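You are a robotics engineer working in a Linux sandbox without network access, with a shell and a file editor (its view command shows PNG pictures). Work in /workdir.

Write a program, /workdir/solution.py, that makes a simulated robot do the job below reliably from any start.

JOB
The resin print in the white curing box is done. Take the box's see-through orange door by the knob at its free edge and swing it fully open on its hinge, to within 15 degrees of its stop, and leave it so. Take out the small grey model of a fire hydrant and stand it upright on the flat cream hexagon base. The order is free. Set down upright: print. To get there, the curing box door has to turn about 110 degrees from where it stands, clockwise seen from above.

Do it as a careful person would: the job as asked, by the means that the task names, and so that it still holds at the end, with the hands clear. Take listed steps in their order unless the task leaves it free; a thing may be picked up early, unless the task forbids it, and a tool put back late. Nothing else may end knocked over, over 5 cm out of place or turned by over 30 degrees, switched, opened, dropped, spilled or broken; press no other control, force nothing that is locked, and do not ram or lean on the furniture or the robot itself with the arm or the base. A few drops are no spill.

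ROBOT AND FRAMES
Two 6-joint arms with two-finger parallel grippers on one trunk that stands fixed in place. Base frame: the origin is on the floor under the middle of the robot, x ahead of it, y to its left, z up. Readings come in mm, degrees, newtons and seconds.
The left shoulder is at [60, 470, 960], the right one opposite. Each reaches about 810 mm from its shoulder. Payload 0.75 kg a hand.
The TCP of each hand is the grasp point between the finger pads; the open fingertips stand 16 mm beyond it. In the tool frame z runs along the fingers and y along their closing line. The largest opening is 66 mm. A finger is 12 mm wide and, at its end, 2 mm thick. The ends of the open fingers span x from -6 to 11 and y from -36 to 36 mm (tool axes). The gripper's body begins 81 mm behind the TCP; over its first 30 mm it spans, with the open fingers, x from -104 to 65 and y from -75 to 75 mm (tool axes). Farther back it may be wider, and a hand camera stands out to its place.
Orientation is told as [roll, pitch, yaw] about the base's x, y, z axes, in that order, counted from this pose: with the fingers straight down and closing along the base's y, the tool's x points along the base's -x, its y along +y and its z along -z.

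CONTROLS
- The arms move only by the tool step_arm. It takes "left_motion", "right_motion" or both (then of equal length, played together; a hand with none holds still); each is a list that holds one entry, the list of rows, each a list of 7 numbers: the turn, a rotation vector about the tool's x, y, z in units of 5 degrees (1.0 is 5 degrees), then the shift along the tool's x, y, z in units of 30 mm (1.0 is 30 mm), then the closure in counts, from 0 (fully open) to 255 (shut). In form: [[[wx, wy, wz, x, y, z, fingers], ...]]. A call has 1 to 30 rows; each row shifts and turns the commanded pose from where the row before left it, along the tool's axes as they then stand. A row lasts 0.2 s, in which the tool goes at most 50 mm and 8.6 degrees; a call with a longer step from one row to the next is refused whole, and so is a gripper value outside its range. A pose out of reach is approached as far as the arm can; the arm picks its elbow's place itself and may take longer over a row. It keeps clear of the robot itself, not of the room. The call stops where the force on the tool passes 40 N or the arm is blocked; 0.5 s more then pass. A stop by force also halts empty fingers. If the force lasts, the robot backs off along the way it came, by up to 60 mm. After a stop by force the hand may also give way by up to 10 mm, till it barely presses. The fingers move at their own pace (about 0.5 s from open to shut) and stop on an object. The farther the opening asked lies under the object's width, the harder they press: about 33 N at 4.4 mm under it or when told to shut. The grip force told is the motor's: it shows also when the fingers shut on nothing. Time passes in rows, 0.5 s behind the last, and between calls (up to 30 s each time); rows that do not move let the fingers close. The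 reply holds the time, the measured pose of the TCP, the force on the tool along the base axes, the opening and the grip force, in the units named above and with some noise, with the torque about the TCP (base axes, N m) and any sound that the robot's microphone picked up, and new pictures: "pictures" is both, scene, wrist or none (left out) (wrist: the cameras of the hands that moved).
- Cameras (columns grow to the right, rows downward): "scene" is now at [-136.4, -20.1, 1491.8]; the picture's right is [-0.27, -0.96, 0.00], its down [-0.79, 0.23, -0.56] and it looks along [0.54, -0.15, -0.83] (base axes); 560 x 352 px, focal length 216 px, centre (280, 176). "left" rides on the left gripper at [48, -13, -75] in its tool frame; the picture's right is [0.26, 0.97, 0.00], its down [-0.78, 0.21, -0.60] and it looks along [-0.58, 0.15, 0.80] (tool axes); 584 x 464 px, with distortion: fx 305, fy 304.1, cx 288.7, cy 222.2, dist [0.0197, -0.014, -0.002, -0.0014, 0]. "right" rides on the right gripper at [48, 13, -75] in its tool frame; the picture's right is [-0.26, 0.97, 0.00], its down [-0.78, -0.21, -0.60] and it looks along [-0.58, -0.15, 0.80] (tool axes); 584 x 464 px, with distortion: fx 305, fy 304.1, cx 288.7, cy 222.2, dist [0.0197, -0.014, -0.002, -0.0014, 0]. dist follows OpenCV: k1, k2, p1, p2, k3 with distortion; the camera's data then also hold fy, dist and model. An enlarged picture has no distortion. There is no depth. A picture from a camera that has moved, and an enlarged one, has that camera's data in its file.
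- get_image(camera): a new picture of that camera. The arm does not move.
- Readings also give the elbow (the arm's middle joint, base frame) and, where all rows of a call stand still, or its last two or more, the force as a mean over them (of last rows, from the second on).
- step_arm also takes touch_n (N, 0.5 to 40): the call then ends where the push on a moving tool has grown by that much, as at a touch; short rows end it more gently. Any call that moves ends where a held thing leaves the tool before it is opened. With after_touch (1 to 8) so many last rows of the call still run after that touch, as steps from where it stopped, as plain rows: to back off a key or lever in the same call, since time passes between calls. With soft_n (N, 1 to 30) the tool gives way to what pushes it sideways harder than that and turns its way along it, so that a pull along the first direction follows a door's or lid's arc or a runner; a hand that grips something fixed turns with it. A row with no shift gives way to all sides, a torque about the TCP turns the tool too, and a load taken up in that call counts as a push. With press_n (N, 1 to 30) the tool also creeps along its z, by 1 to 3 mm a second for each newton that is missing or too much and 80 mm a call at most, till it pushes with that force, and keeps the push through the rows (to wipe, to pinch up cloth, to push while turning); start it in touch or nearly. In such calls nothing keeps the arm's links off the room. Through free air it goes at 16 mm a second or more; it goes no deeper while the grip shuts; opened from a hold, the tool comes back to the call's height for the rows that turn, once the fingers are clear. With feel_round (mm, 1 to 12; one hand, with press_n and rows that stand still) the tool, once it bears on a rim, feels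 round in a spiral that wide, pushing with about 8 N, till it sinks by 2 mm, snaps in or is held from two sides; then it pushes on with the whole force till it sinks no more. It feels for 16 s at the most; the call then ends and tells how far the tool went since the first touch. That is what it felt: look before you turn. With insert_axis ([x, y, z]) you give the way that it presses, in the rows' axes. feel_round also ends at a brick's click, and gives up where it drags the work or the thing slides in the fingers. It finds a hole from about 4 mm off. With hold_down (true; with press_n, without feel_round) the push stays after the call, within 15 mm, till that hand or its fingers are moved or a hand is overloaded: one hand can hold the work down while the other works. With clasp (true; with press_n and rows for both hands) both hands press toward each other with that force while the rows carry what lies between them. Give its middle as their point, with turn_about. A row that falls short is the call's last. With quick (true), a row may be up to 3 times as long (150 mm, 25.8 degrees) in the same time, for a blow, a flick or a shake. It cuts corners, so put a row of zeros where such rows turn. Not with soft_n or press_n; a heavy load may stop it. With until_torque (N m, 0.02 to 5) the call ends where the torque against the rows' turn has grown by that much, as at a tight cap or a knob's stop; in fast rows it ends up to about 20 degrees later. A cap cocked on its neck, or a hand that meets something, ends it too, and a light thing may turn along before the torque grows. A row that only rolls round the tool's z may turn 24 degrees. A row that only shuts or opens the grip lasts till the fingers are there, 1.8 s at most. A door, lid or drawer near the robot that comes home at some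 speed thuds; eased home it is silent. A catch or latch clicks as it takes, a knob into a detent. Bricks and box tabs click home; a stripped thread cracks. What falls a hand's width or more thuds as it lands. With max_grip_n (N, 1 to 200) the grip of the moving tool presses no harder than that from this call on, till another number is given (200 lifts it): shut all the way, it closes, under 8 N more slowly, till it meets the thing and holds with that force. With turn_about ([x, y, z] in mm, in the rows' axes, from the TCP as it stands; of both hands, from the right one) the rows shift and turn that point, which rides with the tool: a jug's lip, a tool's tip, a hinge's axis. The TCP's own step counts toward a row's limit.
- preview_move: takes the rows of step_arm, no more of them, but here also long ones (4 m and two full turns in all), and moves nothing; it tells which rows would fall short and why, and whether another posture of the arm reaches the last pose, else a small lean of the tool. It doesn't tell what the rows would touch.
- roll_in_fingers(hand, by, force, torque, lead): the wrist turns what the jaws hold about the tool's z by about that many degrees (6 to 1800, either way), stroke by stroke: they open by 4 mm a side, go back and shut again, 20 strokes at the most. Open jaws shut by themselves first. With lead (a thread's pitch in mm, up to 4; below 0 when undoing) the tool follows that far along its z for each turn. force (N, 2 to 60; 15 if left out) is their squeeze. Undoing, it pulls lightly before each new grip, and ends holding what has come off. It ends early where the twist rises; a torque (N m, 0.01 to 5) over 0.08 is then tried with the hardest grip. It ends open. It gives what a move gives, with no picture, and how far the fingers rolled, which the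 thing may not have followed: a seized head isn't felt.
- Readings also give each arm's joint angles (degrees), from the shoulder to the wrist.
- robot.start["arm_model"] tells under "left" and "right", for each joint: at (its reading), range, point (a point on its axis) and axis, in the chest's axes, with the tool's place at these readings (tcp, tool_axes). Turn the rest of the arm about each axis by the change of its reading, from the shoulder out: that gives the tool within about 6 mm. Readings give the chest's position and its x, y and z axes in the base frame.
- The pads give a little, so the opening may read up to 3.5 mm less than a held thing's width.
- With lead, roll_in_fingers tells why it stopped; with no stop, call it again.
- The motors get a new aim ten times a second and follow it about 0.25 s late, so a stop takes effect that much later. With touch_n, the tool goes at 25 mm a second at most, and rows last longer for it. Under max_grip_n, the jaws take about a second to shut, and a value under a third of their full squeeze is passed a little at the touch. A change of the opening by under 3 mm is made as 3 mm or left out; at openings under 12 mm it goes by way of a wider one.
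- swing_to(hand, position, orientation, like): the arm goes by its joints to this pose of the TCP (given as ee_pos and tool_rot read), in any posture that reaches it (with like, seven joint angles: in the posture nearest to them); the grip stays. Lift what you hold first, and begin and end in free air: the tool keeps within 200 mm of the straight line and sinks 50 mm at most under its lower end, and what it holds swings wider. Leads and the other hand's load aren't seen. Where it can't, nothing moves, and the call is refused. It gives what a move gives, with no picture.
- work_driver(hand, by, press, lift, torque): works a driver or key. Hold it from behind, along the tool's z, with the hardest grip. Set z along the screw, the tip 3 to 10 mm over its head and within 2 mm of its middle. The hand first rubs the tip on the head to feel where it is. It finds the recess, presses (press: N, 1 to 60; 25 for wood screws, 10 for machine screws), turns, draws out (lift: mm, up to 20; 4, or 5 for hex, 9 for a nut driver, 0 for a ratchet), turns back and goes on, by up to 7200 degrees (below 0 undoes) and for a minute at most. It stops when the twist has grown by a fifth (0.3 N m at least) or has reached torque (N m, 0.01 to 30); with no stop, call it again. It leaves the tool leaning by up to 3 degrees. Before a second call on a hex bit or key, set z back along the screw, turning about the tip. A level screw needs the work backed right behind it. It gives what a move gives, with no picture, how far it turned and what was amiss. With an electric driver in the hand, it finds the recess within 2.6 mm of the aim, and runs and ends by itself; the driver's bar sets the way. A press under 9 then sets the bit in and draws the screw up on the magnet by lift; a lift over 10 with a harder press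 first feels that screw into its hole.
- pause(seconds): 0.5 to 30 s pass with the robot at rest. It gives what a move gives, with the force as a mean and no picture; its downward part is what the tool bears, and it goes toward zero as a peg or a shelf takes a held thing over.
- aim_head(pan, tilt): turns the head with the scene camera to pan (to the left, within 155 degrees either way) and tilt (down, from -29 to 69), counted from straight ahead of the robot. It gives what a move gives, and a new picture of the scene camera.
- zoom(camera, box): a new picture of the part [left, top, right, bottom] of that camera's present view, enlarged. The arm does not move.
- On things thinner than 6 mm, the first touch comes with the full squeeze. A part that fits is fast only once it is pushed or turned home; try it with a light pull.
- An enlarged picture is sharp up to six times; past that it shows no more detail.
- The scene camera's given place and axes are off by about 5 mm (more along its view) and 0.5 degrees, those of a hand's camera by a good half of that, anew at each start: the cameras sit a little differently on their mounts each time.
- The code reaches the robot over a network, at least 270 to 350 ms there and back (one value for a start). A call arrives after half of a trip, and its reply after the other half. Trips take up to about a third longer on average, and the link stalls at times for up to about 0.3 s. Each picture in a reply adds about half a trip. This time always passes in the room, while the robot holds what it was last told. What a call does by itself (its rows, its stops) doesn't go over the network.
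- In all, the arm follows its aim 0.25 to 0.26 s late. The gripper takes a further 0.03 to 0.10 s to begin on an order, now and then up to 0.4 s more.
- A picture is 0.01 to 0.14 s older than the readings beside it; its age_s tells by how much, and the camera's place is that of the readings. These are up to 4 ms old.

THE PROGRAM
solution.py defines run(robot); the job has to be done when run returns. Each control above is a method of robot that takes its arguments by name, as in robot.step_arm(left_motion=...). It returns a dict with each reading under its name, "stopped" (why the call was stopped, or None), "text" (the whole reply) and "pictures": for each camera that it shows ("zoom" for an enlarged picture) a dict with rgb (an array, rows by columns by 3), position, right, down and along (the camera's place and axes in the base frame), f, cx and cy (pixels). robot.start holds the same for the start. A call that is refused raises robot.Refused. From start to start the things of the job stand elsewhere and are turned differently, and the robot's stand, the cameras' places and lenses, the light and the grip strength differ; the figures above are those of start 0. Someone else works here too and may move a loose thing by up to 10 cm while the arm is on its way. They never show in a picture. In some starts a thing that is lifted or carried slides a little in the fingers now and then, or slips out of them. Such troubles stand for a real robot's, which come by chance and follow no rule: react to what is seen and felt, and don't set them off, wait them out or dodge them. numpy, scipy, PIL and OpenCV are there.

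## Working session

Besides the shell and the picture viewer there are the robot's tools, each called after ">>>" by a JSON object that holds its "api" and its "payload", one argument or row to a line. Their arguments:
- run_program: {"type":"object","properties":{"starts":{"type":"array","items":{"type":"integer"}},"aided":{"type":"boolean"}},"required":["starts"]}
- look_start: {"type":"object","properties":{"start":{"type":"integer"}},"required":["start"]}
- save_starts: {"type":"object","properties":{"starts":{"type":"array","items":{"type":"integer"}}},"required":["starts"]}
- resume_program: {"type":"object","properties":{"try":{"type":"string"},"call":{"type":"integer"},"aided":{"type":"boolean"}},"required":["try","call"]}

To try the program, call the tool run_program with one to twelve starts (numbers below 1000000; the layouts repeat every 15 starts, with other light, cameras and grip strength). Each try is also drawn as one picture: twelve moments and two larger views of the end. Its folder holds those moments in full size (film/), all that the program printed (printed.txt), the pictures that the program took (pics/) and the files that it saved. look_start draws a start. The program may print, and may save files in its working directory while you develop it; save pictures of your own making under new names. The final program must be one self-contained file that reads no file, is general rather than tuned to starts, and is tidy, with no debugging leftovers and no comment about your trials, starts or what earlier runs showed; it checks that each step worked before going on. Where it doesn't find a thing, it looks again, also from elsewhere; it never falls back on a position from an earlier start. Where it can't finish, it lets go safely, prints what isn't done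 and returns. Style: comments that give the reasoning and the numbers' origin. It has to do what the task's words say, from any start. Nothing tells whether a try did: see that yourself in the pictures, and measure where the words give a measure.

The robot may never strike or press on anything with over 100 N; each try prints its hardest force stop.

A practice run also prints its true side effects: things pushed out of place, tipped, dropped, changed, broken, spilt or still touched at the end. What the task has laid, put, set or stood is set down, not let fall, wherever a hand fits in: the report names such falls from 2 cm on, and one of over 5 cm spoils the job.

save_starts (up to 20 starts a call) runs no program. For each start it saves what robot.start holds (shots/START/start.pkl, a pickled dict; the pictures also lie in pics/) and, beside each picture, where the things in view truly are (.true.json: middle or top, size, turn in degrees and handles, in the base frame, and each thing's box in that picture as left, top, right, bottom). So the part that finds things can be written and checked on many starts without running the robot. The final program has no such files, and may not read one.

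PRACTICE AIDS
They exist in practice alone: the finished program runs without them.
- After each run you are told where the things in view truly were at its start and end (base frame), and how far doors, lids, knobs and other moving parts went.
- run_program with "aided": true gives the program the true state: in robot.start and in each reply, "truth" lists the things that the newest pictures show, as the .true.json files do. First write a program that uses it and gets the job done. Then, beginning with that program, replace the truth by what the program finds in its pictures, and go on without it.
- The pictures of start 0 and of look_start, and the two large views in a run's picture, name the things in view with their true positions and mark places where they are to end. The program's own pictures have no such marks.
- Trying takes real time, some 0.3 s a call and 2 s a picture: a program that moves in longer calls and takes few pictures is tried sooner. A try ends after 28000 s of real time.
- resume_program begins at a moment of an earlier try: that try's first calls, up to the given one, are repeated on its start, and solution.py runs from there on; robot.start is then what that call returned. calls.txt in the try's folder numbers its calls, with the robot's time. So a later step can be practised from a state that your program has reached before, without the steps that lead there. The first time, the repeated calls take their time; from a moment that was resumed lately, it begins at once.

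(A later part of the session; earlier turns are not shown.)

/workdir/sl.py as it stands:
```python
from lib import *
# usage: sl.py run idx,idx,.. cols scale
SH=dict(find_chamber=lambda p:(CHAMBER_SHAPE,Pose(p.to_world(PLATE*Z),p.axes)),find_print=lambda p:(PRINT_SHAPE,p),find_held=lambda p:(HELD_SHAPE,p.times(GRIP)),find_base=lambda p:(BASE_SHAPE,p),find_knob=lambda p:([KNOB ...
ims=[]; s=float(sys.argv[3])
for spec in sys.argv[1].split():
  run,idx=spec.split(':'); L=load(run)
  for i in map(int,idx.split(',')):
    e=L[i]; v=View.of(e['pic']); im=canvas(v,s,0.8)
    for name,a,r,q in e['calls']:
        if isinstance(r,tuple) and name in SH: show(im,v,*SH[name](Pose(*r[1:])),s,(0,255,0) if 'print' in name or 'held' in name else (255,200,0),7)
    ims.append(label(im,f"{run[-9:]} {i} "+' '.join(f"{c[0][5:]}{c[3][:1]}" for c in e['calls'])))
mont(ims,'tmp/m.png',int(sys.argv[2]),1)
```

```bash
cd /workdir && grep -n "" runs/020_start2/dev.txt | sed -n '38,135p' | cut -c1-175
```

```text
38:[11] find_base [0.79, 0.78] [ 515.7 -164.4  759.3] moved [-54.3 -84.4  -0.5] up [0. 0.]
39:[12] find_base [0.75, 0.75] [ 515.2 -163.5  760. ] moved [-0.6  0.9  0.7] up [0. 0.]
40:[13] find_print [0.25, 0.25, 0.25] None
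41:  r #44 t=102.5 [367.7   0.8 990.1] err [0.4 0.6 5.4] [ 0.9 -0.4  0. ] F [ -6 -16   0] q [ 74  31  79 -68  67 -77] op 65.9
42:[14] find_chamber [0.69, 0.61, 0.6] [563.8  10.7 761.2] moved [-8.6  3.1  1.5] [ 1.4 -0.1  1.2]
43:[14] find_print [0.8, 0.79, 0.78] [513.3   9.  824.8] moved [-50.5  -0.2   0.6] [ 0.2 -0.1 -0. ]
44:plan_reach (Reach(heading=-3, tilt=42, short=0, rise=0),  1.6
45:  r #46 t=107.3 [410.5  12.3 863.7] err [-3.2  4.4  4.1] [ 0.3 -0.2  0.8] F [ -8 -18   3] q [ 67  45  71 -56  56 -80] op 65.9
46:[15] find_chamber [0.38, 0.38, 0.38] [565.9   2.9 763.6] moved [ 2.1 -7.8  2.4] [-1.  -3.  -3.2]
47:[15] find_print [0.18, 0.14, 0.11] None
48:   TRUE hydrant prin [570.0, -38.0, 851.0] [  0. -38.  91.] tilt 0 yaw 0.0
49:  r #48 t=110.4 [453.1  11.7 858.3] err [-2.3  3.6  1.9] [ 0.2 -0.   0.5] F [ -9 -21   4] q [ 64  52  61 -57  60 -83] op 65.9
50:  r #49 t=111.6 [453.8   9.4 857.6] err [-1.6  1.3  1.2] [ 0.  -0.1 -0. ] F [-4 -9  4] q [ 64  52  61 -57  60 -83] op 65.9
51:[16] find_chamber [0.55, 0.55, 0.54] [566.    5.8 760.6] moved [ 0.1  2.9 -3. ] [1.  2.1 1.9]
52:[16] find_print [0.17, 0.14, 0.14] None
53:PRINT The print is not where it stood; backing out to look again.
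54:  r #51 t=114.6 [414.6   7.8 864.1] err [0.4 1.2 7.4] [ 0.9 -0.4 -0.1] F [ 9 21 -7] q [ 67  45  71 -57  58 -78] op 65.9
55:  r #52 t=117.4 [356.2  -5.4 983.9] err [-0.6  0.7  2.2] [ 0.4 -0.2 -0.1] F [ 5 19 -3] q [ 76  30  83 -69  67 -73] op 65.9
56:[17] find_chamber [0.74, 0.74, 0.59] [564.   11.  760.1] moved [-1.9  5.2 -0.6] [0.5 1.2 1.1]
57:[17] find_print [0.74, 0.74, 0.74] [563.6 -30.8 823. ] moved [ -0.6 -39.9  -0.1] [ 0.2 -0.5 -0. ]
58:plan_reach (Reach(heading=-18, tilt=27, short=12, rise=12),  2.3
59:  r #54 t=123.7 [413.8  -9.9 878. ] err [-0.7  2.2  1.6] [-0.   0.1  0.3] F [ -8 -20   4] q [ 70  52  64 -66  76 -66] op 65.9
60:[18] find_chamber [0.78, 0.78, 0.61] [567.1   8.5 761.1] moved [ 3.1 -2.5  1.1] [-0.2 -1.2 -0.1]
61:[18] find_print [0.59, 0.35, 0.34] [563.4 -33.3 824.8] moved [-1.9 -0.2  0.6] [ 0.1 -0.5  0. ]
62:  r #56 t=126.7 [454.7 -13.7 875.9] err [-1.3  0.5  0.1] [ 0.1  0.3 -0. ] F [ -9 -20   4] q [ 66  55  58 -67  74 -70] op 65.9
63:[19] find_chamber [0.64, 0.53, 0.51] [568.4   8.2 760.1] moved [ 1.3 -0.3 -1. ] [ 0.4 -0.3  0.2]
64:[19] find_print [0.73, 0.27, 0.26] [564.8 -33.3 823.9] moved [0.3 0.8 0.4] [ 0.1  0.1 -0. ]
65:  r #58 t=129.8 [499.9 -14.7 874.9] err [ 0.1 -0.  -0.6] [-0.1  0.1 -0. ] F [-14 -22   4] q [ 62  60  49 -67  72 -75] op 65.9
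66:[20] find_chamber [0.65, 0.6, 0.59] [567.3   8.4 760.7] moved [-1.2  0.3  0.5] [-0.1  0.2 -0.1]
67:[20] find_print [0.69, 0.27, 0.25] [565.5 -33.4 823.4] moved [ 1.8 -0.5 -1.2] [0.1 0.  0. ]
68:  r #60 t=132.5 [524.5 -21.5 875.4] err [-1.2  1.1  0. ] [0.  0.1 0. ] F [-16 -24   5] q [ 60  62  45 -67  71 -78] op 65.9
69:[21] find_chamber [0.59, 0.58, 0.58] [565.1   8.1 762.3] moved [-2.2 -0.3  1.6] [-0.3  1.5 -0.3]
70:[21] find_print [0.62, 0.29, 0.19] [565.7 -33.8 823. ] moved [ 1.  -0.4 -2.2] [ 0.1 -0.8  0. ]
71:  r #62 t=136.0 [554.3 -30.1 864.9] err [-1.5  1.5 -1.7] [0.4 0.3 0.1] F [-17 -25   4] q [ 56  66  37 -65  70 -84] op 65.9
72:[22] find_chamber [0.57, 0.57, 0.56] [566.9   7.1 761.6] moved [ 1.8 -0.9 -0.7] [-0.3 -0.9  0.6]
73:[22] find_print [0.69, 0.22, 0.21] [567.2 -34.4 822. ] moved [ 0.2  0.  -0.5] [-0.1 -0.8 -0. ]
74:  r #64 t=138.4 [556.9 -30.1 870.6] err [0.4 2.  5.2] [0.6 0.1 0. ] F [19 29 -6] q [ 56  65  38 -66  69 -83] op 65.9
75:  r #65 t=139.9 [556.9 -31.1 866.2] err [0.4 1.  0.8] [0.1 0.2 0.3] F [-18 -25   5] q [ 56  65  39 -66  68 -83] op 65.9
76:[23] find_chamber [0.55, 0.55, 0.54] [566.6   7.6 761.1] moved [-0.2  0.5 -0.5] [ 0.6  0.3 -0.4]
77:[23] find_print [0.69, 0.37, 0.22] [568.  -34.5 820. ] moved [ 1.   0.  -1.1] [-0.4 -0.2  0. ]
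78:PRINT Trouble the fingers do not get to the print
79:  r #68 t=146.4 [417.2 -15.9 880.4] err [ 1.2 -0.4  4.3] [ 0.6 -0.1 -0.4] F [ 9 23 -7] q [ 70  51  65 -66  76 -65] op 65.9
80:  r #70 t=155.1 [ 318.7 -648.8 1174.2] err [  2.1  -1.4 -11.8] [1.7 0.9 0. ] F [11  2  6] q [ -1 -26 114 -63  80 -66] op 65.9
81:[25] refind_box [0.85, 0.36] [569.9   7.5 760.8] moved [-2.5 -0.   1. ] [0.  0.  0.1]
82:[25] find_door [0.54, 0.53, 0.49] 104.14910551841628
83:[26] find_base [0.8, 0.79] [ 515.2 -164.3  759.9] moved [-54.8 -84.3  -0.8] up [0. 0.]
84:[27] find_base [0.75, 0.75] [ 515.2 -163.5  760.1] moved [-0.   0.8  0.1] up [0. 0.]
85:[28] find_print [0.24, 0.24, 0.24] None
86:  r #77 t=167.5 [364.4  -0.7 985.1] err [-0.4 -0.4 -0.7] [ 0.  -0.1 -0.2] F [ -4 -18   0] q [ 75  31  79 -67  68 -77] op 65.9
87:[29] find_chamber [0.7, 0.64, 0.54] [564.4  10.9 760.2] moved [-5.5  3.4 -0.5] [1.8 0.2 0.8]
88:[29] find_print [0.69, 0.69, 0.68] [563.9 -30.8 822.9] moved [ -0.7 -39.7  -0.2] [ 0.2 -0.5  0. ]
89:plan_reach (Reach(heading=-18, tilt=27, short=12, rise=12),  2.4
90:  r #79 t=173.8 [409.4  -8.3 875.7] err [-5.4  3.9 -0.7] [-0.   0.2  0.7] F [ -7 -18   4] q [ 71  52  64 -66  76 -66] op 65.9
91:[30] find_chamber [0.79, 0.79, 0.6] [567.1   8.6 761. ] moved [ 2.8 -2.3  0.8] [-0.2 -1.2 -0.1]
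92:[30] find_print [0.47, 0.26, 0.21] [563.4 -33.2 824.8] moved [-1.9 -0.4  0.9] [-0.  -0.6  0. ]
93:  r #81 t=176.8 [452.9 -11.8 876.3] err [-3.1  2.3  0.5] [0.1 0.2 0.4] F [-11 -20   4] q [ 66  55  58 -67  74 -70] op 65.9
94:  r #82 t=178.0 [454.8 -12.9 876.6] err [-1.2  1.2  0.8] [ 0.2 -0.   0.2] F [-4 -8  4] q [ 66  55  58 -68  74 -69] op 65.9
95:[31] find_chamber [0.59, 0.58, 0.51] [566.2   8.2 761.7] moved [-0.9 -0.4  0.7] [ 0.1  0.3 -1.9]
96:[31] find_print [0.72, 0.3, 0.28] [564.5 -33.3 824.2] moved [ 3.1  0.3 -1.2] [ 0.3 -0.3 -0. ]
97:  r #84 t=181.8 [499.8 -10.  875.3] err [-0.9  2.1 -1.1] [0.3 0.3 0.3] F [-12 -23   3] q [ 62  63  42 -65  75 -78] op 65.9
98:[32] find_chamber [0.62, 0.62, 0.62] [567.6   8.2 760.9] moved [ 1.4 -0.  -0.8] [ 0.1 -0.7  1.9]
99:[32] find_print [0.68, 0.31, 0.31] [565.6 -33.6 823.6] moved [-0.9 -0.1  0.3] [0.  0.2 0. ]
100:  r #86 t=184.7 [526.1 -18.8 883.7] err [0.5 3.9 8.2] [ 0.9 -0.5  0.1] F [17 29 -7] q [ 60  61  44 -67  71 -78] op 65.9
101:  r #87 t=186.1 [526.  -19.8 882.6] err [0.4 2.9 7.1] [ 1.  -0.5  0.1] F [ 6 10  1] q [ 60  61  45 -67  71 -78] op 65.9
102:[33] find_chamber [0.59, 0.58, 0.58] [565.    8.6 762.2] moved [-2.6  0.4  1.3] [-0.1  1.8 -0.1]
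103:[33] find_print [0.63, 0.21, 0.21] [565.7 -33.4 822.8] moved [ 0.8 -0.3 -2.2] [ 0.1 -0.9 -0. ]
104:  r #89 t=189.4 [555.3 -28.4 865. ] err [-0.6  2.9 -1.4] [0.3 0.4 0.3] F [-17 -26   4] q [ 56  66  36 -64  70 -84] op 65.9
105:  r #90 t=190.8 [556.2 -28.5 874.5] err [0.3 2.8 8.1] [ 0.8 -0.3  0. ] F [18 30 -6] q [ 56  66  36 -64  70 -84] op 65.9
106:[34] find_chamber [0.57, 0.57, 0.56] [567.    8.1 761.4] moved [ 2.  -0.5 -0.8] [ 0.4 -0.9 -0. ]
107:[34] find_print [0.69, 0.36, 0.26] [568.2 -34.3 819.9] moved [ 1.4  0.1 -1.8] [-0.5 -0.1 -0. ]
108:  r #92 t=193.1 [557.9 -29.3 867.3] err [0.2 3.3 3.9] [ 0.6 -0.4 -0.1] F [0 2 5] q [ 56  66  37 -66  69 -82] op 65.9
109:  r #93 t=194.7 [558.5 -30.  870.1] err [0.8 2.6 6.7] [ 0.9 -0.5 -0. ] F [14 23 -8] q [ 56  66  37 -66  69 -82] op 65.9
110:[35] find_chamber [0.54, 0.54, 0.49] [565.7   7.3 761.6] moved [-1.3 -0.8  0.2] [-0.7  0.8  0. ]
111:[35] find_print [0.67, 0.32, 0.19] [567.7 -34.7 819.8] moved [ 0.  -0.3 -0.7] [ 0.  -0.5  0. ]
112:PRINT Trouble the fingers do not get to the print
113:  r #96 t=201.2 [418.7 -11.  884.3] err [2.5 3.4 6. ] [ 0.8 -0.1  0.1] F [11 22 -8] q [ 70  51  63 -65  76 -67] op 65.9
114:  r #98 t=209.9 [ 315.8 -648.6 1172.8] err [  0.2  -2.  -11. ] [ 1.6  0.8 -0.2] F [11  3  6] q [ -1 -26 114 -62  80 -68] op 65.9
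115:[37] refind_box [0.85, 0.41] [569.    7.6 761.3] moved [-0.8  0.1  0.5] [0. 0. 0.]
116:[37] find_door [0.53, 0.53, 0.5] 104.18305067431453
117:[38] find_base [0.83, 0.78] [ 514.4 -164.1  760.8] moved [-55.6 -84.1  -0.5] up [0. 0.]
118:[39] find_base [0.75, 0.75] [ 515.2 -163.5  760. ] moved [ 0.8  0.6 -0.9] up [0. 0.]
119:[40] find_print [0.23, 0.23, 0.23] None
120:  r #105 t=222.3 [363.6  -1.6 985.6] err [-0.3 -1.3 -0.7] [ 0.1 -0.  -0.1] F [ -4 -17   0] q [ 75  31  80 -67  67 -77] op 65.9
121:[41] find_chamber [0.7, 0.54, 0.52] [564.4  10.7 760.4] moved [-4.6  3.1 -0.9] [1.8 0.2 0.7]
122:[41] find_print [0.69, 0.69, 0.68] [564.3 -31.1 822.8] moved [ -0.3 -39.8  -0.5] [ 0.2 -0.6 -0. ]
123:plan_reach (Reach(heading=-18, tilt=27, short=12, rise=12),  2.6
124:  r #107 t=228.7 [410.5  -8.  877.1] err [-4.3  4.4  0.8] [ 0.9 -0.2  0.3] F [ -7 -21   3] q [ 71  52  64 -66  76 -65] op 65.9
125:[42] find_chamber [0.8, 0.8, 0.53] [567.    8.4 761.1] moved [ 2.6 -2.2  0.7] [-0.3 -1.2 -0.1]
126:[42] find_print [0.57, 0.25, 0.21] [563.1 -33.4 824.9] moved [-2.4 -0.4  1.2] [-0.  -0.6  0. ]
127:  r #109 t=231.8 [453.  -10.3 875.7] err [-2.5  4.  -0.2] [ 0.2 -0.1  0.2] F [-10 -20   4] q [ 67  55  58 -67  74 -70] op 65.9
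128:  r #110 t=233.2 [455.9 -10.3 882.8] err [0.4 4.  6.9] [ 0.6 -0.4  0.3] F [ 8 20 -7] q [ 66  55  57 -68  74 -70] op 65.9
129:[43] find_chamber [0.64, 0.5, 0.5] [567.4   8.9 760.8] moved [ 0.4  0.4 -0.2] [ 0.2 -0.1  0.1]
130:[43] find_print [0.72, 0.25, 0.24] [564.6 -32.8 824.1] moved [ 1.2  0.4 -0.4] [0.1 0.  0. ]
131:  r #112 t=236.3 [498.6 -11.7 875.5] err [-1.2  2.3 -0.3] [0.2 0.1 0.5] F [-12 -24   4] q [ 62  60  48 -67  72 -76] op 65.9
132:[44] find_chamber [0.66, 0.66, 0.65] [567.1   8.1 760.9] moved [-0.3 -0.7  0. ] [ 0. -0.  0.]
133:[44] find_print [0.67, 0.29, 0.26] [565.3 -33.6 823.6] moved [ 1.   0.  -0.5] [ 0.1 -0.1 -0. ]
134:  r #114 t=239.0 [524.8 -22.  874.4] err [-0.7  0.8 -1.2] [-0.2  0.2  0.1] F [-15 -23   4] q [ 60  62  45 -67  71 -78] op 65.9
135:[45] find_chamber [0.58, 0.58, 0.57] [565.1   8.2 762.5] moved [-1.9  0.1  1.6] [-0.2  1.5 -0.4]
```

```bash
cd /workdir && awk '/EPISODE 0/{f=1} f' runs/020_start1/dev.txt | grep -vE "^  r|refind_box|find_door|find_base|find_chamber|find_print" | cut -c1-190 | head -90
```

```text
PRINT EPISODE 0 rounds 1 time 169
plan_pick [ 721.6 -289.4  802.8] head 30 tilt 45 camtop True foot towards -180 stands True q [  9.  38.  82.  43.  22. 124.] 0.1
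[30] refind_loose [0.8, 0.79, 0.79] [ 728.1 -298.8  779.3] moved [  4.1 -10.8   5.3] [ 3.1  0.2 -2.4] centre [ 728.1 -300.3  807.3] axis [ 0.3 -5.5 99.8]
[31] refind_loose [0.77, 0.76, 0.76] [ 728.4 -297.2  779.2] moved [ 0.3  1.6 -0.2] [ 0.4 -0.5  0.2] centre [ 728.2 -299.   807.1] axis [-0.6 -6.3 99.8]
[32] refind_loose [0.8, 0.8, 0.8] [ 727.2 -297.4  779.3] moved [-1.2 -0.2  0.1] [-0.2  0.4 -0.1] centre [ 727.2 -299.   807.2] axis [ 0.1 -5.9 99.8]
[33] refind_loose [0.84, 0.83, 0.83] [ 726.5 -297.2  779.4] moved [-0.6  0.1  0.1] [0.  0.1 0.3] centre [ 726.6 -298.9  807.4] axis [ 0.3 -6.  99.8]
[34] find_held [0.69, 0.54, 0.5] [ 727.8 -299.2  779.3] moved [ 1.3 -1.9 -0.2] [ 0.  -0.2 -1.9]
   TRUE hydrant prin [712.0, -296.0, 822.0] [-130.6 -311.    62. ] tilt 1 yaw 46.0
[35] find_held [0.69] [ 715.1 -305.7  798.4] moved [ 0.2 -0.1 -0. ] [-0.   0.  -2.1]
   TRUE hydrant prin [649.0, -255.0, 813.0] [-144.9 -237.2   53. ] tilt 57 yaw 136.0
   TRUE hydrant prin [580.0, -223.0, 818.0] [-169.8 -165.4   58. ] tilt 80 yaw -25.0
   TRUE hydrant prin [554.0, -214.0, 824.0] [-181.4 -140.4   64. ] tilt 75 yaw 18.0
PRINT drill: drop, roll 133
   TRUE hydrant prin [628.0, -220.0, 776.0] [-134.3 -197.8   16. ] tilt 91 yaw -179.0
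[40] find_loose [0.36, 0.35, 0.35] None
[41] find_loose [0.56, 0.49, 0.44] [ 626.5 -199.6  779.3] moved [39.9 -1.4 16. ] [ 41.2 102.7 -99.2] centre [ 627.  -227.6  778.6] axis [  1.8 -99.9  -2.7]
plan_pick [ 625.6 -231.1  784.3] head 76 tilt 45 camtop False foot towards 91 stands False q [  4.  45.  74.  52.  58. -99.] 0.2
[42] refind_loose [0.79, 0.79, 0.77] [ 645.2 -197.3  788. ] moved [18.8  2.3  8.7] [ 0.8  0.8 -5. ] centre [ 643.3 -225.2  786.9] axis [ -6.9 -99.7  -4. ]
[43] refind_loose [0.76, 0.76, 0.74] [ 642.3 -196.8  787.5] moved [-3.   0.4 -0.5] [ 0.3 -2.2  0.5] centre [ 640.6 -224.8  786.1] axis [ -6.  -99.7  -4.8]
[44] refind_loose [0.78, 0.77, 0.76] [ 641.2 -198.3  787. ] moved [-1.1 -1.4 -0.5] [0.4 2.4 0.1] centre [ 639.5 -226.2  785.5] axis [ -6.  -99.7  -5.3]
[45] refind_loose [0.76, 0.76, 0.75] [ 640.4 -199.3  787. ] moved [-0.7 -1.  -0. ] [ 0.1 -0.5 -0.1] centre [ 638.7 -227.2  785.4] axis [ -6.1 -99.7  -5.6]
   TRUE hydrant prin [629.0, -220.0, 777.0] [-133.6 -198.5   17. ] tilt 90 yaw -178.0
[46] find_held [0.27] None
   TRUE hydrant prin [619.0, -257.0, 818.0] [-167.2 -217.    58. ] tilt 90 yaw -178.0
plan_aside [ 559.8 -194.6  799.1] head 44 tilt 42 camtop True foot towards -48 q [ 24.  33. 101.  93.  15.  73.] 0.5
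   TRUE hydrant prin [610.0, -203.0, 834.0] [-134.6 -173.    74. ] tilt 89 yaw 113.0
   TRUE hydrant prin [589.0, -177.0, 836.0] [-130.4 -139.9   76. ] tilt 55 yaw -52.0
   TRUE hydrant prin [559.0, -179.0, 826.0] [-152.7 -119.7   66. ] tilt 14 yaw -87.0
[47] find_held [0.28] None
plan_carry 30 0.3
   TRUE hydrant prin [642.0, -284.0, 836.0] [-170.6 -252.3   76. ] tilt 14 yaw -101.0
[48] find_held [0.33] None
   TRUE hydrant prin [718.0, -282.0, 792.0] [-116.4 -305.6   32. ] tilt 95 yaw -141.0
   STOPPED step_arm stopped in row 8 (right hand): the held thing left the tool; the commanded pose is now the measured one
PRINT Trouble the right arm stopped in row 8 (right hand): the held thing left the tool; the commanded pose is now the measured one
[55] find_loose [0.41, 0.37, 0.34] None
[56] find_loose [0.65, 0.58, 0.5] [ 751.1 -317.6  775.5] moved [ 160.2 -117.4   16.6] [-101.3    3.4   64.1] centre [ 732.8 -296.4  773.5] axis [-65.3  75.4  -7.1]
plan_pick None 0.3
PRINT Trouble the hand does not fit in where the print has come to rest
[62] find_loose [0.42, 0.39, 0.36] None
[63] find_loose [0.67, 0.58, 0.53] [ 750.9 -317.5  775.6] moved [ 160.1 -117.3   16.6] [-101.3    3.3   64.1] centre [ 732.7 -296.4  773.6] axis [-65.3  75.4  -7.1]
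plan_pick None 0.3
PRINT Trouble the hand does not fit in where the print has come to rest
[69] find_loose [0.44, 0.36, 0.36] None
[70] find_loose [0.65, 0.52, 0.5] [ 751.3 -317.7  775.3] moved [ 160.4 -117.5   16.3] [-101.3    3.5   64.1] centre [ 733.1 -296.6  773.3] axis [-65.2  75.5  -7.1]
plan_pick None 0.3
PRINT Trouble the hand does not fit in where the print has come to rest
[76] find_loose [0.39, 0.39, 0.38] None
[77] find_loose [0.66, 0.61, 0.54] [ 751.  -317.6  775.6] moved [ 160.  -117.3   16.7] [-101.4    3.6   64.2] centre [ 732.7 -296.4  773.6] axis [-65.2  75.5  -7.2]
plan_pick None 0.3
PRINT Trouble the hand does not fit in where the print has come to rest
[83] find_loose [0.43, 0.38, 0.35] None
[84] find_loose [0.65, 0.6, 0.56] [ 751.5 -317.7  775.2] moved [ 160.6 -117.6   16.2] [-101.4    3.5   64.1] centre [ 733.2 -296.6  773.2] axis [-65.1  75.5  -7.2]
plan_pick None 0.3
PRINT Trouble the hand does not fit in where the print has come to rest
[90] find_loose [0.41, 0.4, 0.38] None
[91] find_loose [0.78, 0.55, 0.53] [ 748.7 -315.5  777.5] moved [ 167.2 -116.8   15.2] [-97.4  -0.2  68.8] centre [ 729.  -295.6  777.7] axis [-70.3  71.1   0.7]
plan_pick [ 724.8 -297.   783.4] head -0 tilt 45 camtop True foot towards -45 stands False q [ 21.  40.  82. 133. -20.  60.] 0.3
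[92] refind_loose [0.71, 0.61, 0.6] [ 728.4 -319.   784.7] moved [-20.3  -3.5   7.2] [ 0.3 -1.  -6. ] centre [ 711.  -297.1  784.7] axis [-62.5  78.1  -0.2]
[93] refind_loose [0.74, 0.7, 0.7] [ 729.3 -319.6  786.4] moved [ 0.8 -0.6  1.7] [ 1.  -2.7 -0.3] centre [ 711.9 -297.6  785.9] axis [-62.   78.5  -1.8]
[94] refind_loose [0.63, 0.62, 0.62] [ 729.8 -318.9  786.6] moved [0.5 0.7 0.2] [ 1.8 -2.1  0.1] centre [ 712.4 -296.9  786.2] axis [-62.   78.5  -1.6]
[95] refind_loose [0.65, 0.63, 0.54] [ 730.2 -317.8  787.1] moved [0.4 1.1 0.5] [ 0.4 -0.1  0.2] centre [ 712.7 -295.9  786.8] axis [-62.2  78.3  -1.3]
   TRUE hydrant prin [719.0, -275.0, 793.0] [-110.6 -301.5   33. ] tilt 95 yaw -142.0
[96] find_held [0.61, 0.59, 0.54] [ 731.  -311.1  789.5] moved [0.9 6.7 2.4] [ 3.6 -6.2 -0.2]
   TRUE hydrant prin [686.0, -275.0, 831.0] [-133.6 -277.7   71. ] tilt 95 yaw -142.0
[97] find_held [0.57] [ 698.8 -311.1  827.4] moved [-0.1 -0.1 -0.5] [0.9 0.2 0. ]
plan_aside [ 533.2 -199.4  793.8] head 45 tilt 44 camtop True foot towards -7 q [  24.   31.  106.  -86.  -15. -108.] 0.5
   TRUE hydrant prin [686.0, -275.0, 864.0] [-133.6 -277.7  104. ] tilt 112 yaw 177.0
   TRUE hydrant prin [663.0, -227.0, 883.0] [-115.  -227.8  123. ] tilt 35 yaw 170.0
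   TRUE hydrant prin [590.0, -180.0, 856.0] [-131.9 -142.7   96. ] tilt 51 yaw -133.0
   TRUE hydrant prin [531.0, -186.0, 819.0] [-177.2 -104.4   59. ] tilt 95 yaw -97.0
   TRUE hydrant prin [529.0, -185.0, 791.0] [-177.9 -102.3   31. ] tilt 94 yaw -97.0
   TRUE hydrant prin [531.0, -185.0, 783.0] [-176.5 -103.7   23. ] tilt 94 yaw -96.0
   TRUE hydrant prin [530.0, -185.0, 779.0] [-177.2 -103.    19. ] tilt 94 yaw -96.0
   TRUE hydrant prin [529.0, -199.0, 778.0] [-188. -112.   18.] tilt 95 yaw -96.0
[102] find_loose [0.56, 0.55, 0.52] [ 544.9 -218.8  778.3] moved [  88.3 -118.7   17.8] [-103.6  -17.2   81.2] centre [ 519.8 -206.4  776.9] axis [-89.6  44.1  -5. ]
plan_pick [ 516.5 -204.8  782.7] head -26 tilt 45 camtop False foot towards -26 stands False q [ 53.  34.  96. -56.  56. 114.] 0.2
[103] refind_loose [0.36, 0.36, 0.35] None
[104] find_loose [0.62, 0.58, 0.51] [ 542.2 -216.8  781.5] moved [-44.4 -18.7  18.2] [-102.7  -18.3   82.6] centre [ 516.8 -205.1  780.6] axis [-90.7  42.1  -3.4]
plan_pick [ 513.5 -203.5  786.3] head -25 tilt 45 camtop False foot towards -25 stands False q [ 53.  32.  97. -57.  56. 114.] 0.2
[105] refind_loose [0.44, 0.4, 0.37] [ 546.1 -217.9  766.4] moved [  3.9  -1.  -15.2] [ 0.3 -0.6  3.9] centre [ 520.  -207.9  765.2] axis [-93.3  35.8  -4.1]
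[106] refind_loose [0.61, 0.61, 0.6] [ 549.3 -214.2  768.9] moved [3.2 3.7 2.6] [-2.7  1.1  7.9] centre [ 522.  -207.9  767.9] axis [-97.4  22.4  -3.7]
[107] refind_loose [0.7, 0.69, 0.69] [ 549.8 -214.2  770.7] moved [0.5 0.  1.7] [-0.2 -0.   0. ] centre [ 522.5 -207.9  769.6] axis [-97.4  22.3  -3.9]
[108] refind_loose [0.68, 0.67, 0.66] [ 549.8 -213.7  771.9] moved [0.1 0.5 1.2] [-3.7  0.7 -0.1] centre [ 522.6 -207.4  770.7] axis [-97.4  22.2  -4.2]
[109] find_held [0.27] None
   TRUE hydrant prin [497.0, -184.0, 815.0] [-199.4  -78.6   55. ] tilt 95 yaw -97.0
plan_aside [ 513.7 -160.1  781.3] head 19 tilt 43 camtop True foot towards -53 q [  40.   33.  106. -107.   16.  -58.] 0.5
   TRUE hydrant prin [525.0, -171.0, 824.0] [-170.6  -89.7   64. ] tilt 72 yaw -37.0
   TRUE hydrant prin [533.0, -156.0, 824.0] [-154.2  -85.    64. ] tilt 28 yaw 44.0
   TRUE hydrant prin [521.0, -149.0, 814.0] [-157.5  -71.5   54. ] tilt 18 yaw 97.0
```

```bash
cd /workdir && python sl.py '020_start1:40,41,42,43,45,46,47,48,56,102,103,109' 4 0.65; awk '/EPISODE 0/{f=1} f' runs/020_start1/dev.txt | grep -A32 "^\[45\]" | cut -c1-160
```

```text
[45] refind_loose [0.76, 0.76, 0.75] [ 640.4 -199.3  787. ] moved [-0.7 -1.  -0. ] [ 0.1 -0.5 -0.1] centre [ 638.7 -227.2  785.4] axis [ -6.1 -99.7  -5.6]
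  r #119 t=254.6 [ 636.6 -230.7  788.6] err [-0.9  0.  -2.6] [-0.2  0.3 -0. ] F [15  4 -2] q [ 11  58  59  52  54 -94] op 66.0
   TRUE hydrant prin [629.0, -220.0, 777.0] [-133.6 -198.5   17. ] tilt 90 yaw -178.0
[46] find_held [0.27] None
   TRUE hydrant prin [619.0, -257.0, 818.0] [-167.2 -217.    58. ] tilt 90 yaw -178.0
  r #122 t=261.4 [ 625.8 -267.2  830.3] err [-0.8  1.2  2.8] [-0.  -0.1 -0.2] F [24  4 -9] q [  7  50  67  52  57 -96] op 33.6
plan_aside [ 559.8 -194.6  799.1] head 44 tilt 42 camtop True foot towards -48 q [ 24.  33. 101.  93.  15.  73.] 0.5
   TRUE hydrant prin [610.0, -203.0, 834.0] [-134.6 -173.    74. ] tilt 89 yaw 113.0
   TRUE hydrant prin [589.0, -177.0, 836.0] [-130.4 -139.9   76. ] tilt 55 yaw -52.0
   TRUE hydrant prin [559.0, -179.0, 826.0] [-152.7 -119.7   66. ] tilt 14 yaw -87.0
  r #125 t=281.9 [ 559.7 -195.6  832. ] err [-0.1 -1.  -2.1] [-0.   0.1 -0.2] F [ 15   6 -11] q [ 24  34 101  94  15  72] op 33.6
[47] find_held [0.28] None
plan_carry 30 0.3
   TRUE hydrant prin [642.0, -284.0, 836.0] [-170.6 -252.3   76. ] tilt 14 yaw -101.0
  r #127 t=287.7 [ 640.5 -300.1  842.3] err [-1.  -1.1 -0.2] [ 0.1  0.3 -0.2] F [-16  -3   6] q [12 37 92 71 14 98] op 33.6
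[48] find_held [0.33] None
[49] find_base [0.72, 0.72, 0.72] [ 723.6 -305.9  764.3] moved [ -4.8 -10.1  -8.6] up [-0.2 -2.4]
   TRUE hydrant prin [718.0, -282.0, 792.0] [-116.4 -305.6   32. ] tilt 95 yaw -141.0
   STOPPED step_arm stopped in row 8 (right hand): the held thing left the tool; the commanded pose is now the measured one
  r #130 t=294.1 [ 721.4 -308.7  832.3] err [-0.2  2.2 -1.4] [0.4 0.6 0.3] F [-10  -1   1] q [  8  52  65  49  24 121] op 0.0
PRINT Trouble the right arm stopped in row 8 (right hand): the held thing left the tool; the commanded pose is now the measured one
  r #133 t=303.1 [ 466.7 -404.5 1218.9] err [ 1.6  4.9 -7.2] [0.1 0.9 0.5] F [14  0  6] q [  1 -26 114  49  23 121] op 66.0
[51] refind_box [0.81, 0.37, 0.3] [576.1   6.7 760.6] moved [-0.  0.  0.] [ 0.  0. -0.]
[51] find_door [0.62, 0.61, 0.6] 108.81900020783058
[52] find_base [0.68, 0.46] [ 725.3 -300.4  757.2] moved [ 155.3 -220.4   -3.4] up [0. 0.]
[53] find_base [0.37, 0.36] None
[54] find_print [0.39, 0.36, 0.34] None
[55] find_loose [0.41, 0.37, 0.34] None
[56] find_loose [0.65, 0.58, 0.5] [ 751.1 -317.6  775.5] moved [ 160.2 -117.4   16.6] [-101.3    3.4   64.1] centre [ 732.8 -296.4  773.5] axis [-65.3  75.4  -7
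plan_pick None 0.3
PRINT Trouble the hand does not fit in where the print has come to rest
[58] refind_box [0.82, 0.35, 0.29] [576.    6.7 760.7] moved [-0.2 -0.   0.1] [0. 0. 0.]
[58] find_door [0.62, 0.61, 0.6] 108.86657049320908
```

View /workdir/tmp/m.png

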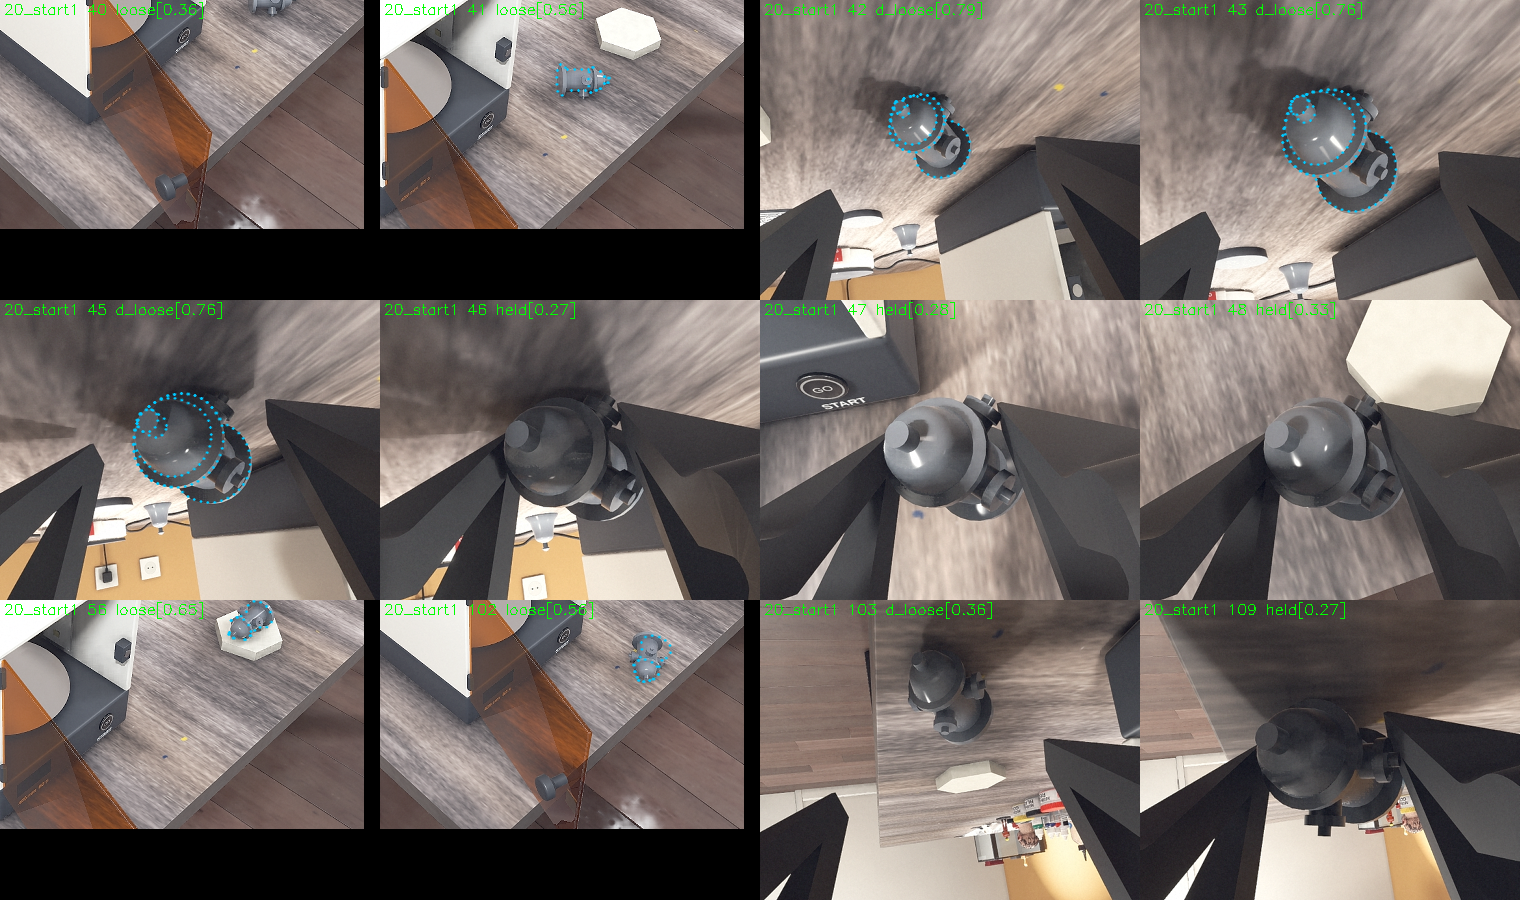

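```bash
cd /workdir && awk '/^\[109\]/{f=1} f' runs/020_start1/dev.txt | grep -vE "^  r|refind_box|find_door|find_chamber|find_print" | cut -c1-165 | sed -n '7,50p'
```

```text
[110] find_held [0.29] None
plan_carry 0 0.2
   TRUE hydrant prin [647.0, -246.0, 822.0] [-139.8 -229.5   62. ] tilt 18 yaw 77.0
[111] find_held [0.25] None
[112] find_base [0.72, 0.72, 0.72] [ 716.5 -293.9  755.6] moved [-6.   4.2 -0.6] up [ 0.8 -4.7]
   TRUE hydrant prin [715.0, -288.0, 821.0] [-122.8 -307.6   61. ] tilt 14 yaw 78.0
   TRUE hydrant prin [716.0, -291.0, 811.0] [-124.2 -310.4   51. ] tilt 15 yaw 78.0
[113] find_held [0.22] None
[114] find_base_under [0.44, 0.32, 0.2] [ 722.3 -293.   764.6] moved [5.8 0.9 9. ] [-0.1  0.  -0.2]
   TRUE hydrant prin [721.0, -288.0, 806.0] [-118.6 -311.9   46. ] tilt 14 yaw 78.0
   TRUE hydrant prin [725.0, -288.0, 806.0] [-115.8 -314.8   46. ] tilt 14 yaw 78.0
   TRUE hydrant prin [725.0, -296.0, 802.0] [-121.6 -320.4   42. ] tilt 0 yaw 73.0
[116] find_base [0.76, 0.74] [ 725.6 -300.2  757.4] moved [ 155.6 -220.2   -3.2] up [0. 0.]
[117] find_base [0.63, 0.63] [ 716.5 -296.1  766. ] moved [-9.   4.   8.6] up [0. 0.]
PRINT EPISODE 1 rounds 8 time 335
plan_pick [ 722.2 -296.   802.8] head -0 tilt 45 camtop True foot towards -180 stands True q [  21.   38.   83.  -43.   22. -124.] 0.1
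[119] refind_loose [0.71, 0.7, 0.37] [ 723.2 -298.2  772.9] moved [-1.8 -2.2 -1.1] [4.2 0.4 2.4] centre [ 723.4 -300.2  800.8] axis [ 0.8 -7.3 99.7]
[120] refind_loose [0.68, 0.68, 0.68] [ 724.4 -299.4  773.5] moved [ 1.2 -1.2  0.6] [ 0.1 -0.2  2.6] centre [ 724.6 -301.4  801.4] axis [ 0.8 -7.4 99.7]
[121] refind_loose [0.79, 0.79, 0.79] [ 725.3 -300.   773.9] moved [ 0.9 -0.7  0.4] [ 0.2 -0.2 -2.9] centre [ 725.3 -302.2  801.8] axis [ 0.1 -7.7 99.7]
[122] refind_loose [0.79, 0.79, 0.79] [ 725.4 -300.2  774.6] moved [ 0.2 -0.2  0.7] [-0.  -0.   2.6] centre [ 725.5 -302.4  802.5] axis [ 0.4 -7.6 99.7]
[123] find_held [0.74] [ 725.8 -299.5  774.8] moved [0.4 0.8 0.3] [-0.3  0.2  0.5]
   TRUE hydrant prin [706.0, -294.0, 826.0] [-133.3 -305.3   66. ] tilt 0 yaw 71.0
[124] find_held [0.77] [ 706.3 -298.9  797.8] moved [ 0.1  0.2 -0.1] [ 0.  -0.2  0.5]
   TRUE hydrant prin [622.0, -236.0, 821.0] [-150.  -204.6   61. ] tilt 7 yaw 61.0
PRINT drill: drop, roll 0
   TRUE hydrant prin [617.0, -155.0, 776.0] [ -95.2 -144.7   16. ] tilt 91 yaw -51.0
[126] find_base [0.9, 0.88] [ 725.3 -299.8  758.5] moved [ 155.3 -219.8   -2.1] up [0. 0.]
[127] find_base [0.76, 0.76] [ 716.9 -296.1  765.8] moved [-8.5  3.7  7.3] up [0. 0.]
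[129] find_loose [0.43, 0.4, 0.39] None
[130] find_loose [0.46, 0.43, 0.41] [ 645.5 -161.9  780.8] moved [58.8 36.2 17.6] [-58.   71.4  -9.7] centre [ 669.1 -146.8  779.9] axis [84.  54.2 -3.1]
plan_pick [ 664.8 -152.9  785.6] head 63 tilt 45 camtop True foot towards -147 stands False q [ 15.  47.  69.  51.  43. 100.] 0.3
[131] refind_loose [0.52, 0.29, 0.24] [ 600.1 -165.7  768.3] moved [-45.4  -3.8 -12.5] [ 3.3 -6.  -0.3] centre [ 623.6 -150.7  770.7] axis [84.  53.6  8.8]
[132] refind_loose [0.57, 0.41, 0.4] [ 601.4 -180.5  779.3] moved [  1.3 -14.8  11. ] [-2.7  0.8  2.6] centre [ 624.3 -164.4  780.7] axis [81.6 57.6  5. ]
[133] refind_loose [0.63, 0.62, 0.62] [ 600.2 -182.3  784.5] moved [-1.2 -1.7  5.2] [-0.3  3.6  0.3] centre [ 623.  -166.   784.4] axis [81.4 58.1 -0.4]
[134] refind_loose [0.65, 0.65, 0.65] [ 599.5 -182.2  784.1] moved [-0.8  0.1 -0.4] [ 0.  -0.8 -0. ] centre [ 622.3 -166.   784.3] axis [81.4 58.1  0.8]
   TRUE hydrant prin [616.0, -155.0, 777.0] [ -95.9 -144.    17. ] tilt 95 yaw -27.0
[135] find_held [0.54] [ 609.4 -189.2  785.1] moved [0.6 1.  1. ] [-2.6  0.7  0.4]
   TRUE hydrant prin [601.0, -185.0, 809.0] [-127.9 -154.1   49. ] tilt 94 yaw -27.0
[136] find_held [0.56] [ 594.1 -220.1  816.9] moved [-0.4 -0.5 -0.1] [0.8 1.8 0.4]
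plan_aside [ 505.6 -214.1  790.4] head 123 tilt 45 camtop True foot towards -56 q [15. 51. 65. 43. 83. 59.] 0.4
   TRUE hydrant prin [497.0, -208.0, 810.0] [-216.7  -95.2   50. ] tilt 94 yaw 33.0
   TRUE hydrant prin [496.0, -208.0, 786.0] [-217.4  -94.5   26. ] tilt 93 yaw 34.0
   TRUE hydrant prin [496.0, -207.0, 777.0] [-216.6  -93.8   17. ] tilt 93 yaw 34.0
   TRUE hydrant prin [574.0, -44.0, 116.0] [ -45.2  -36.7 -644. ] tilt 138 yaw -168.0
```

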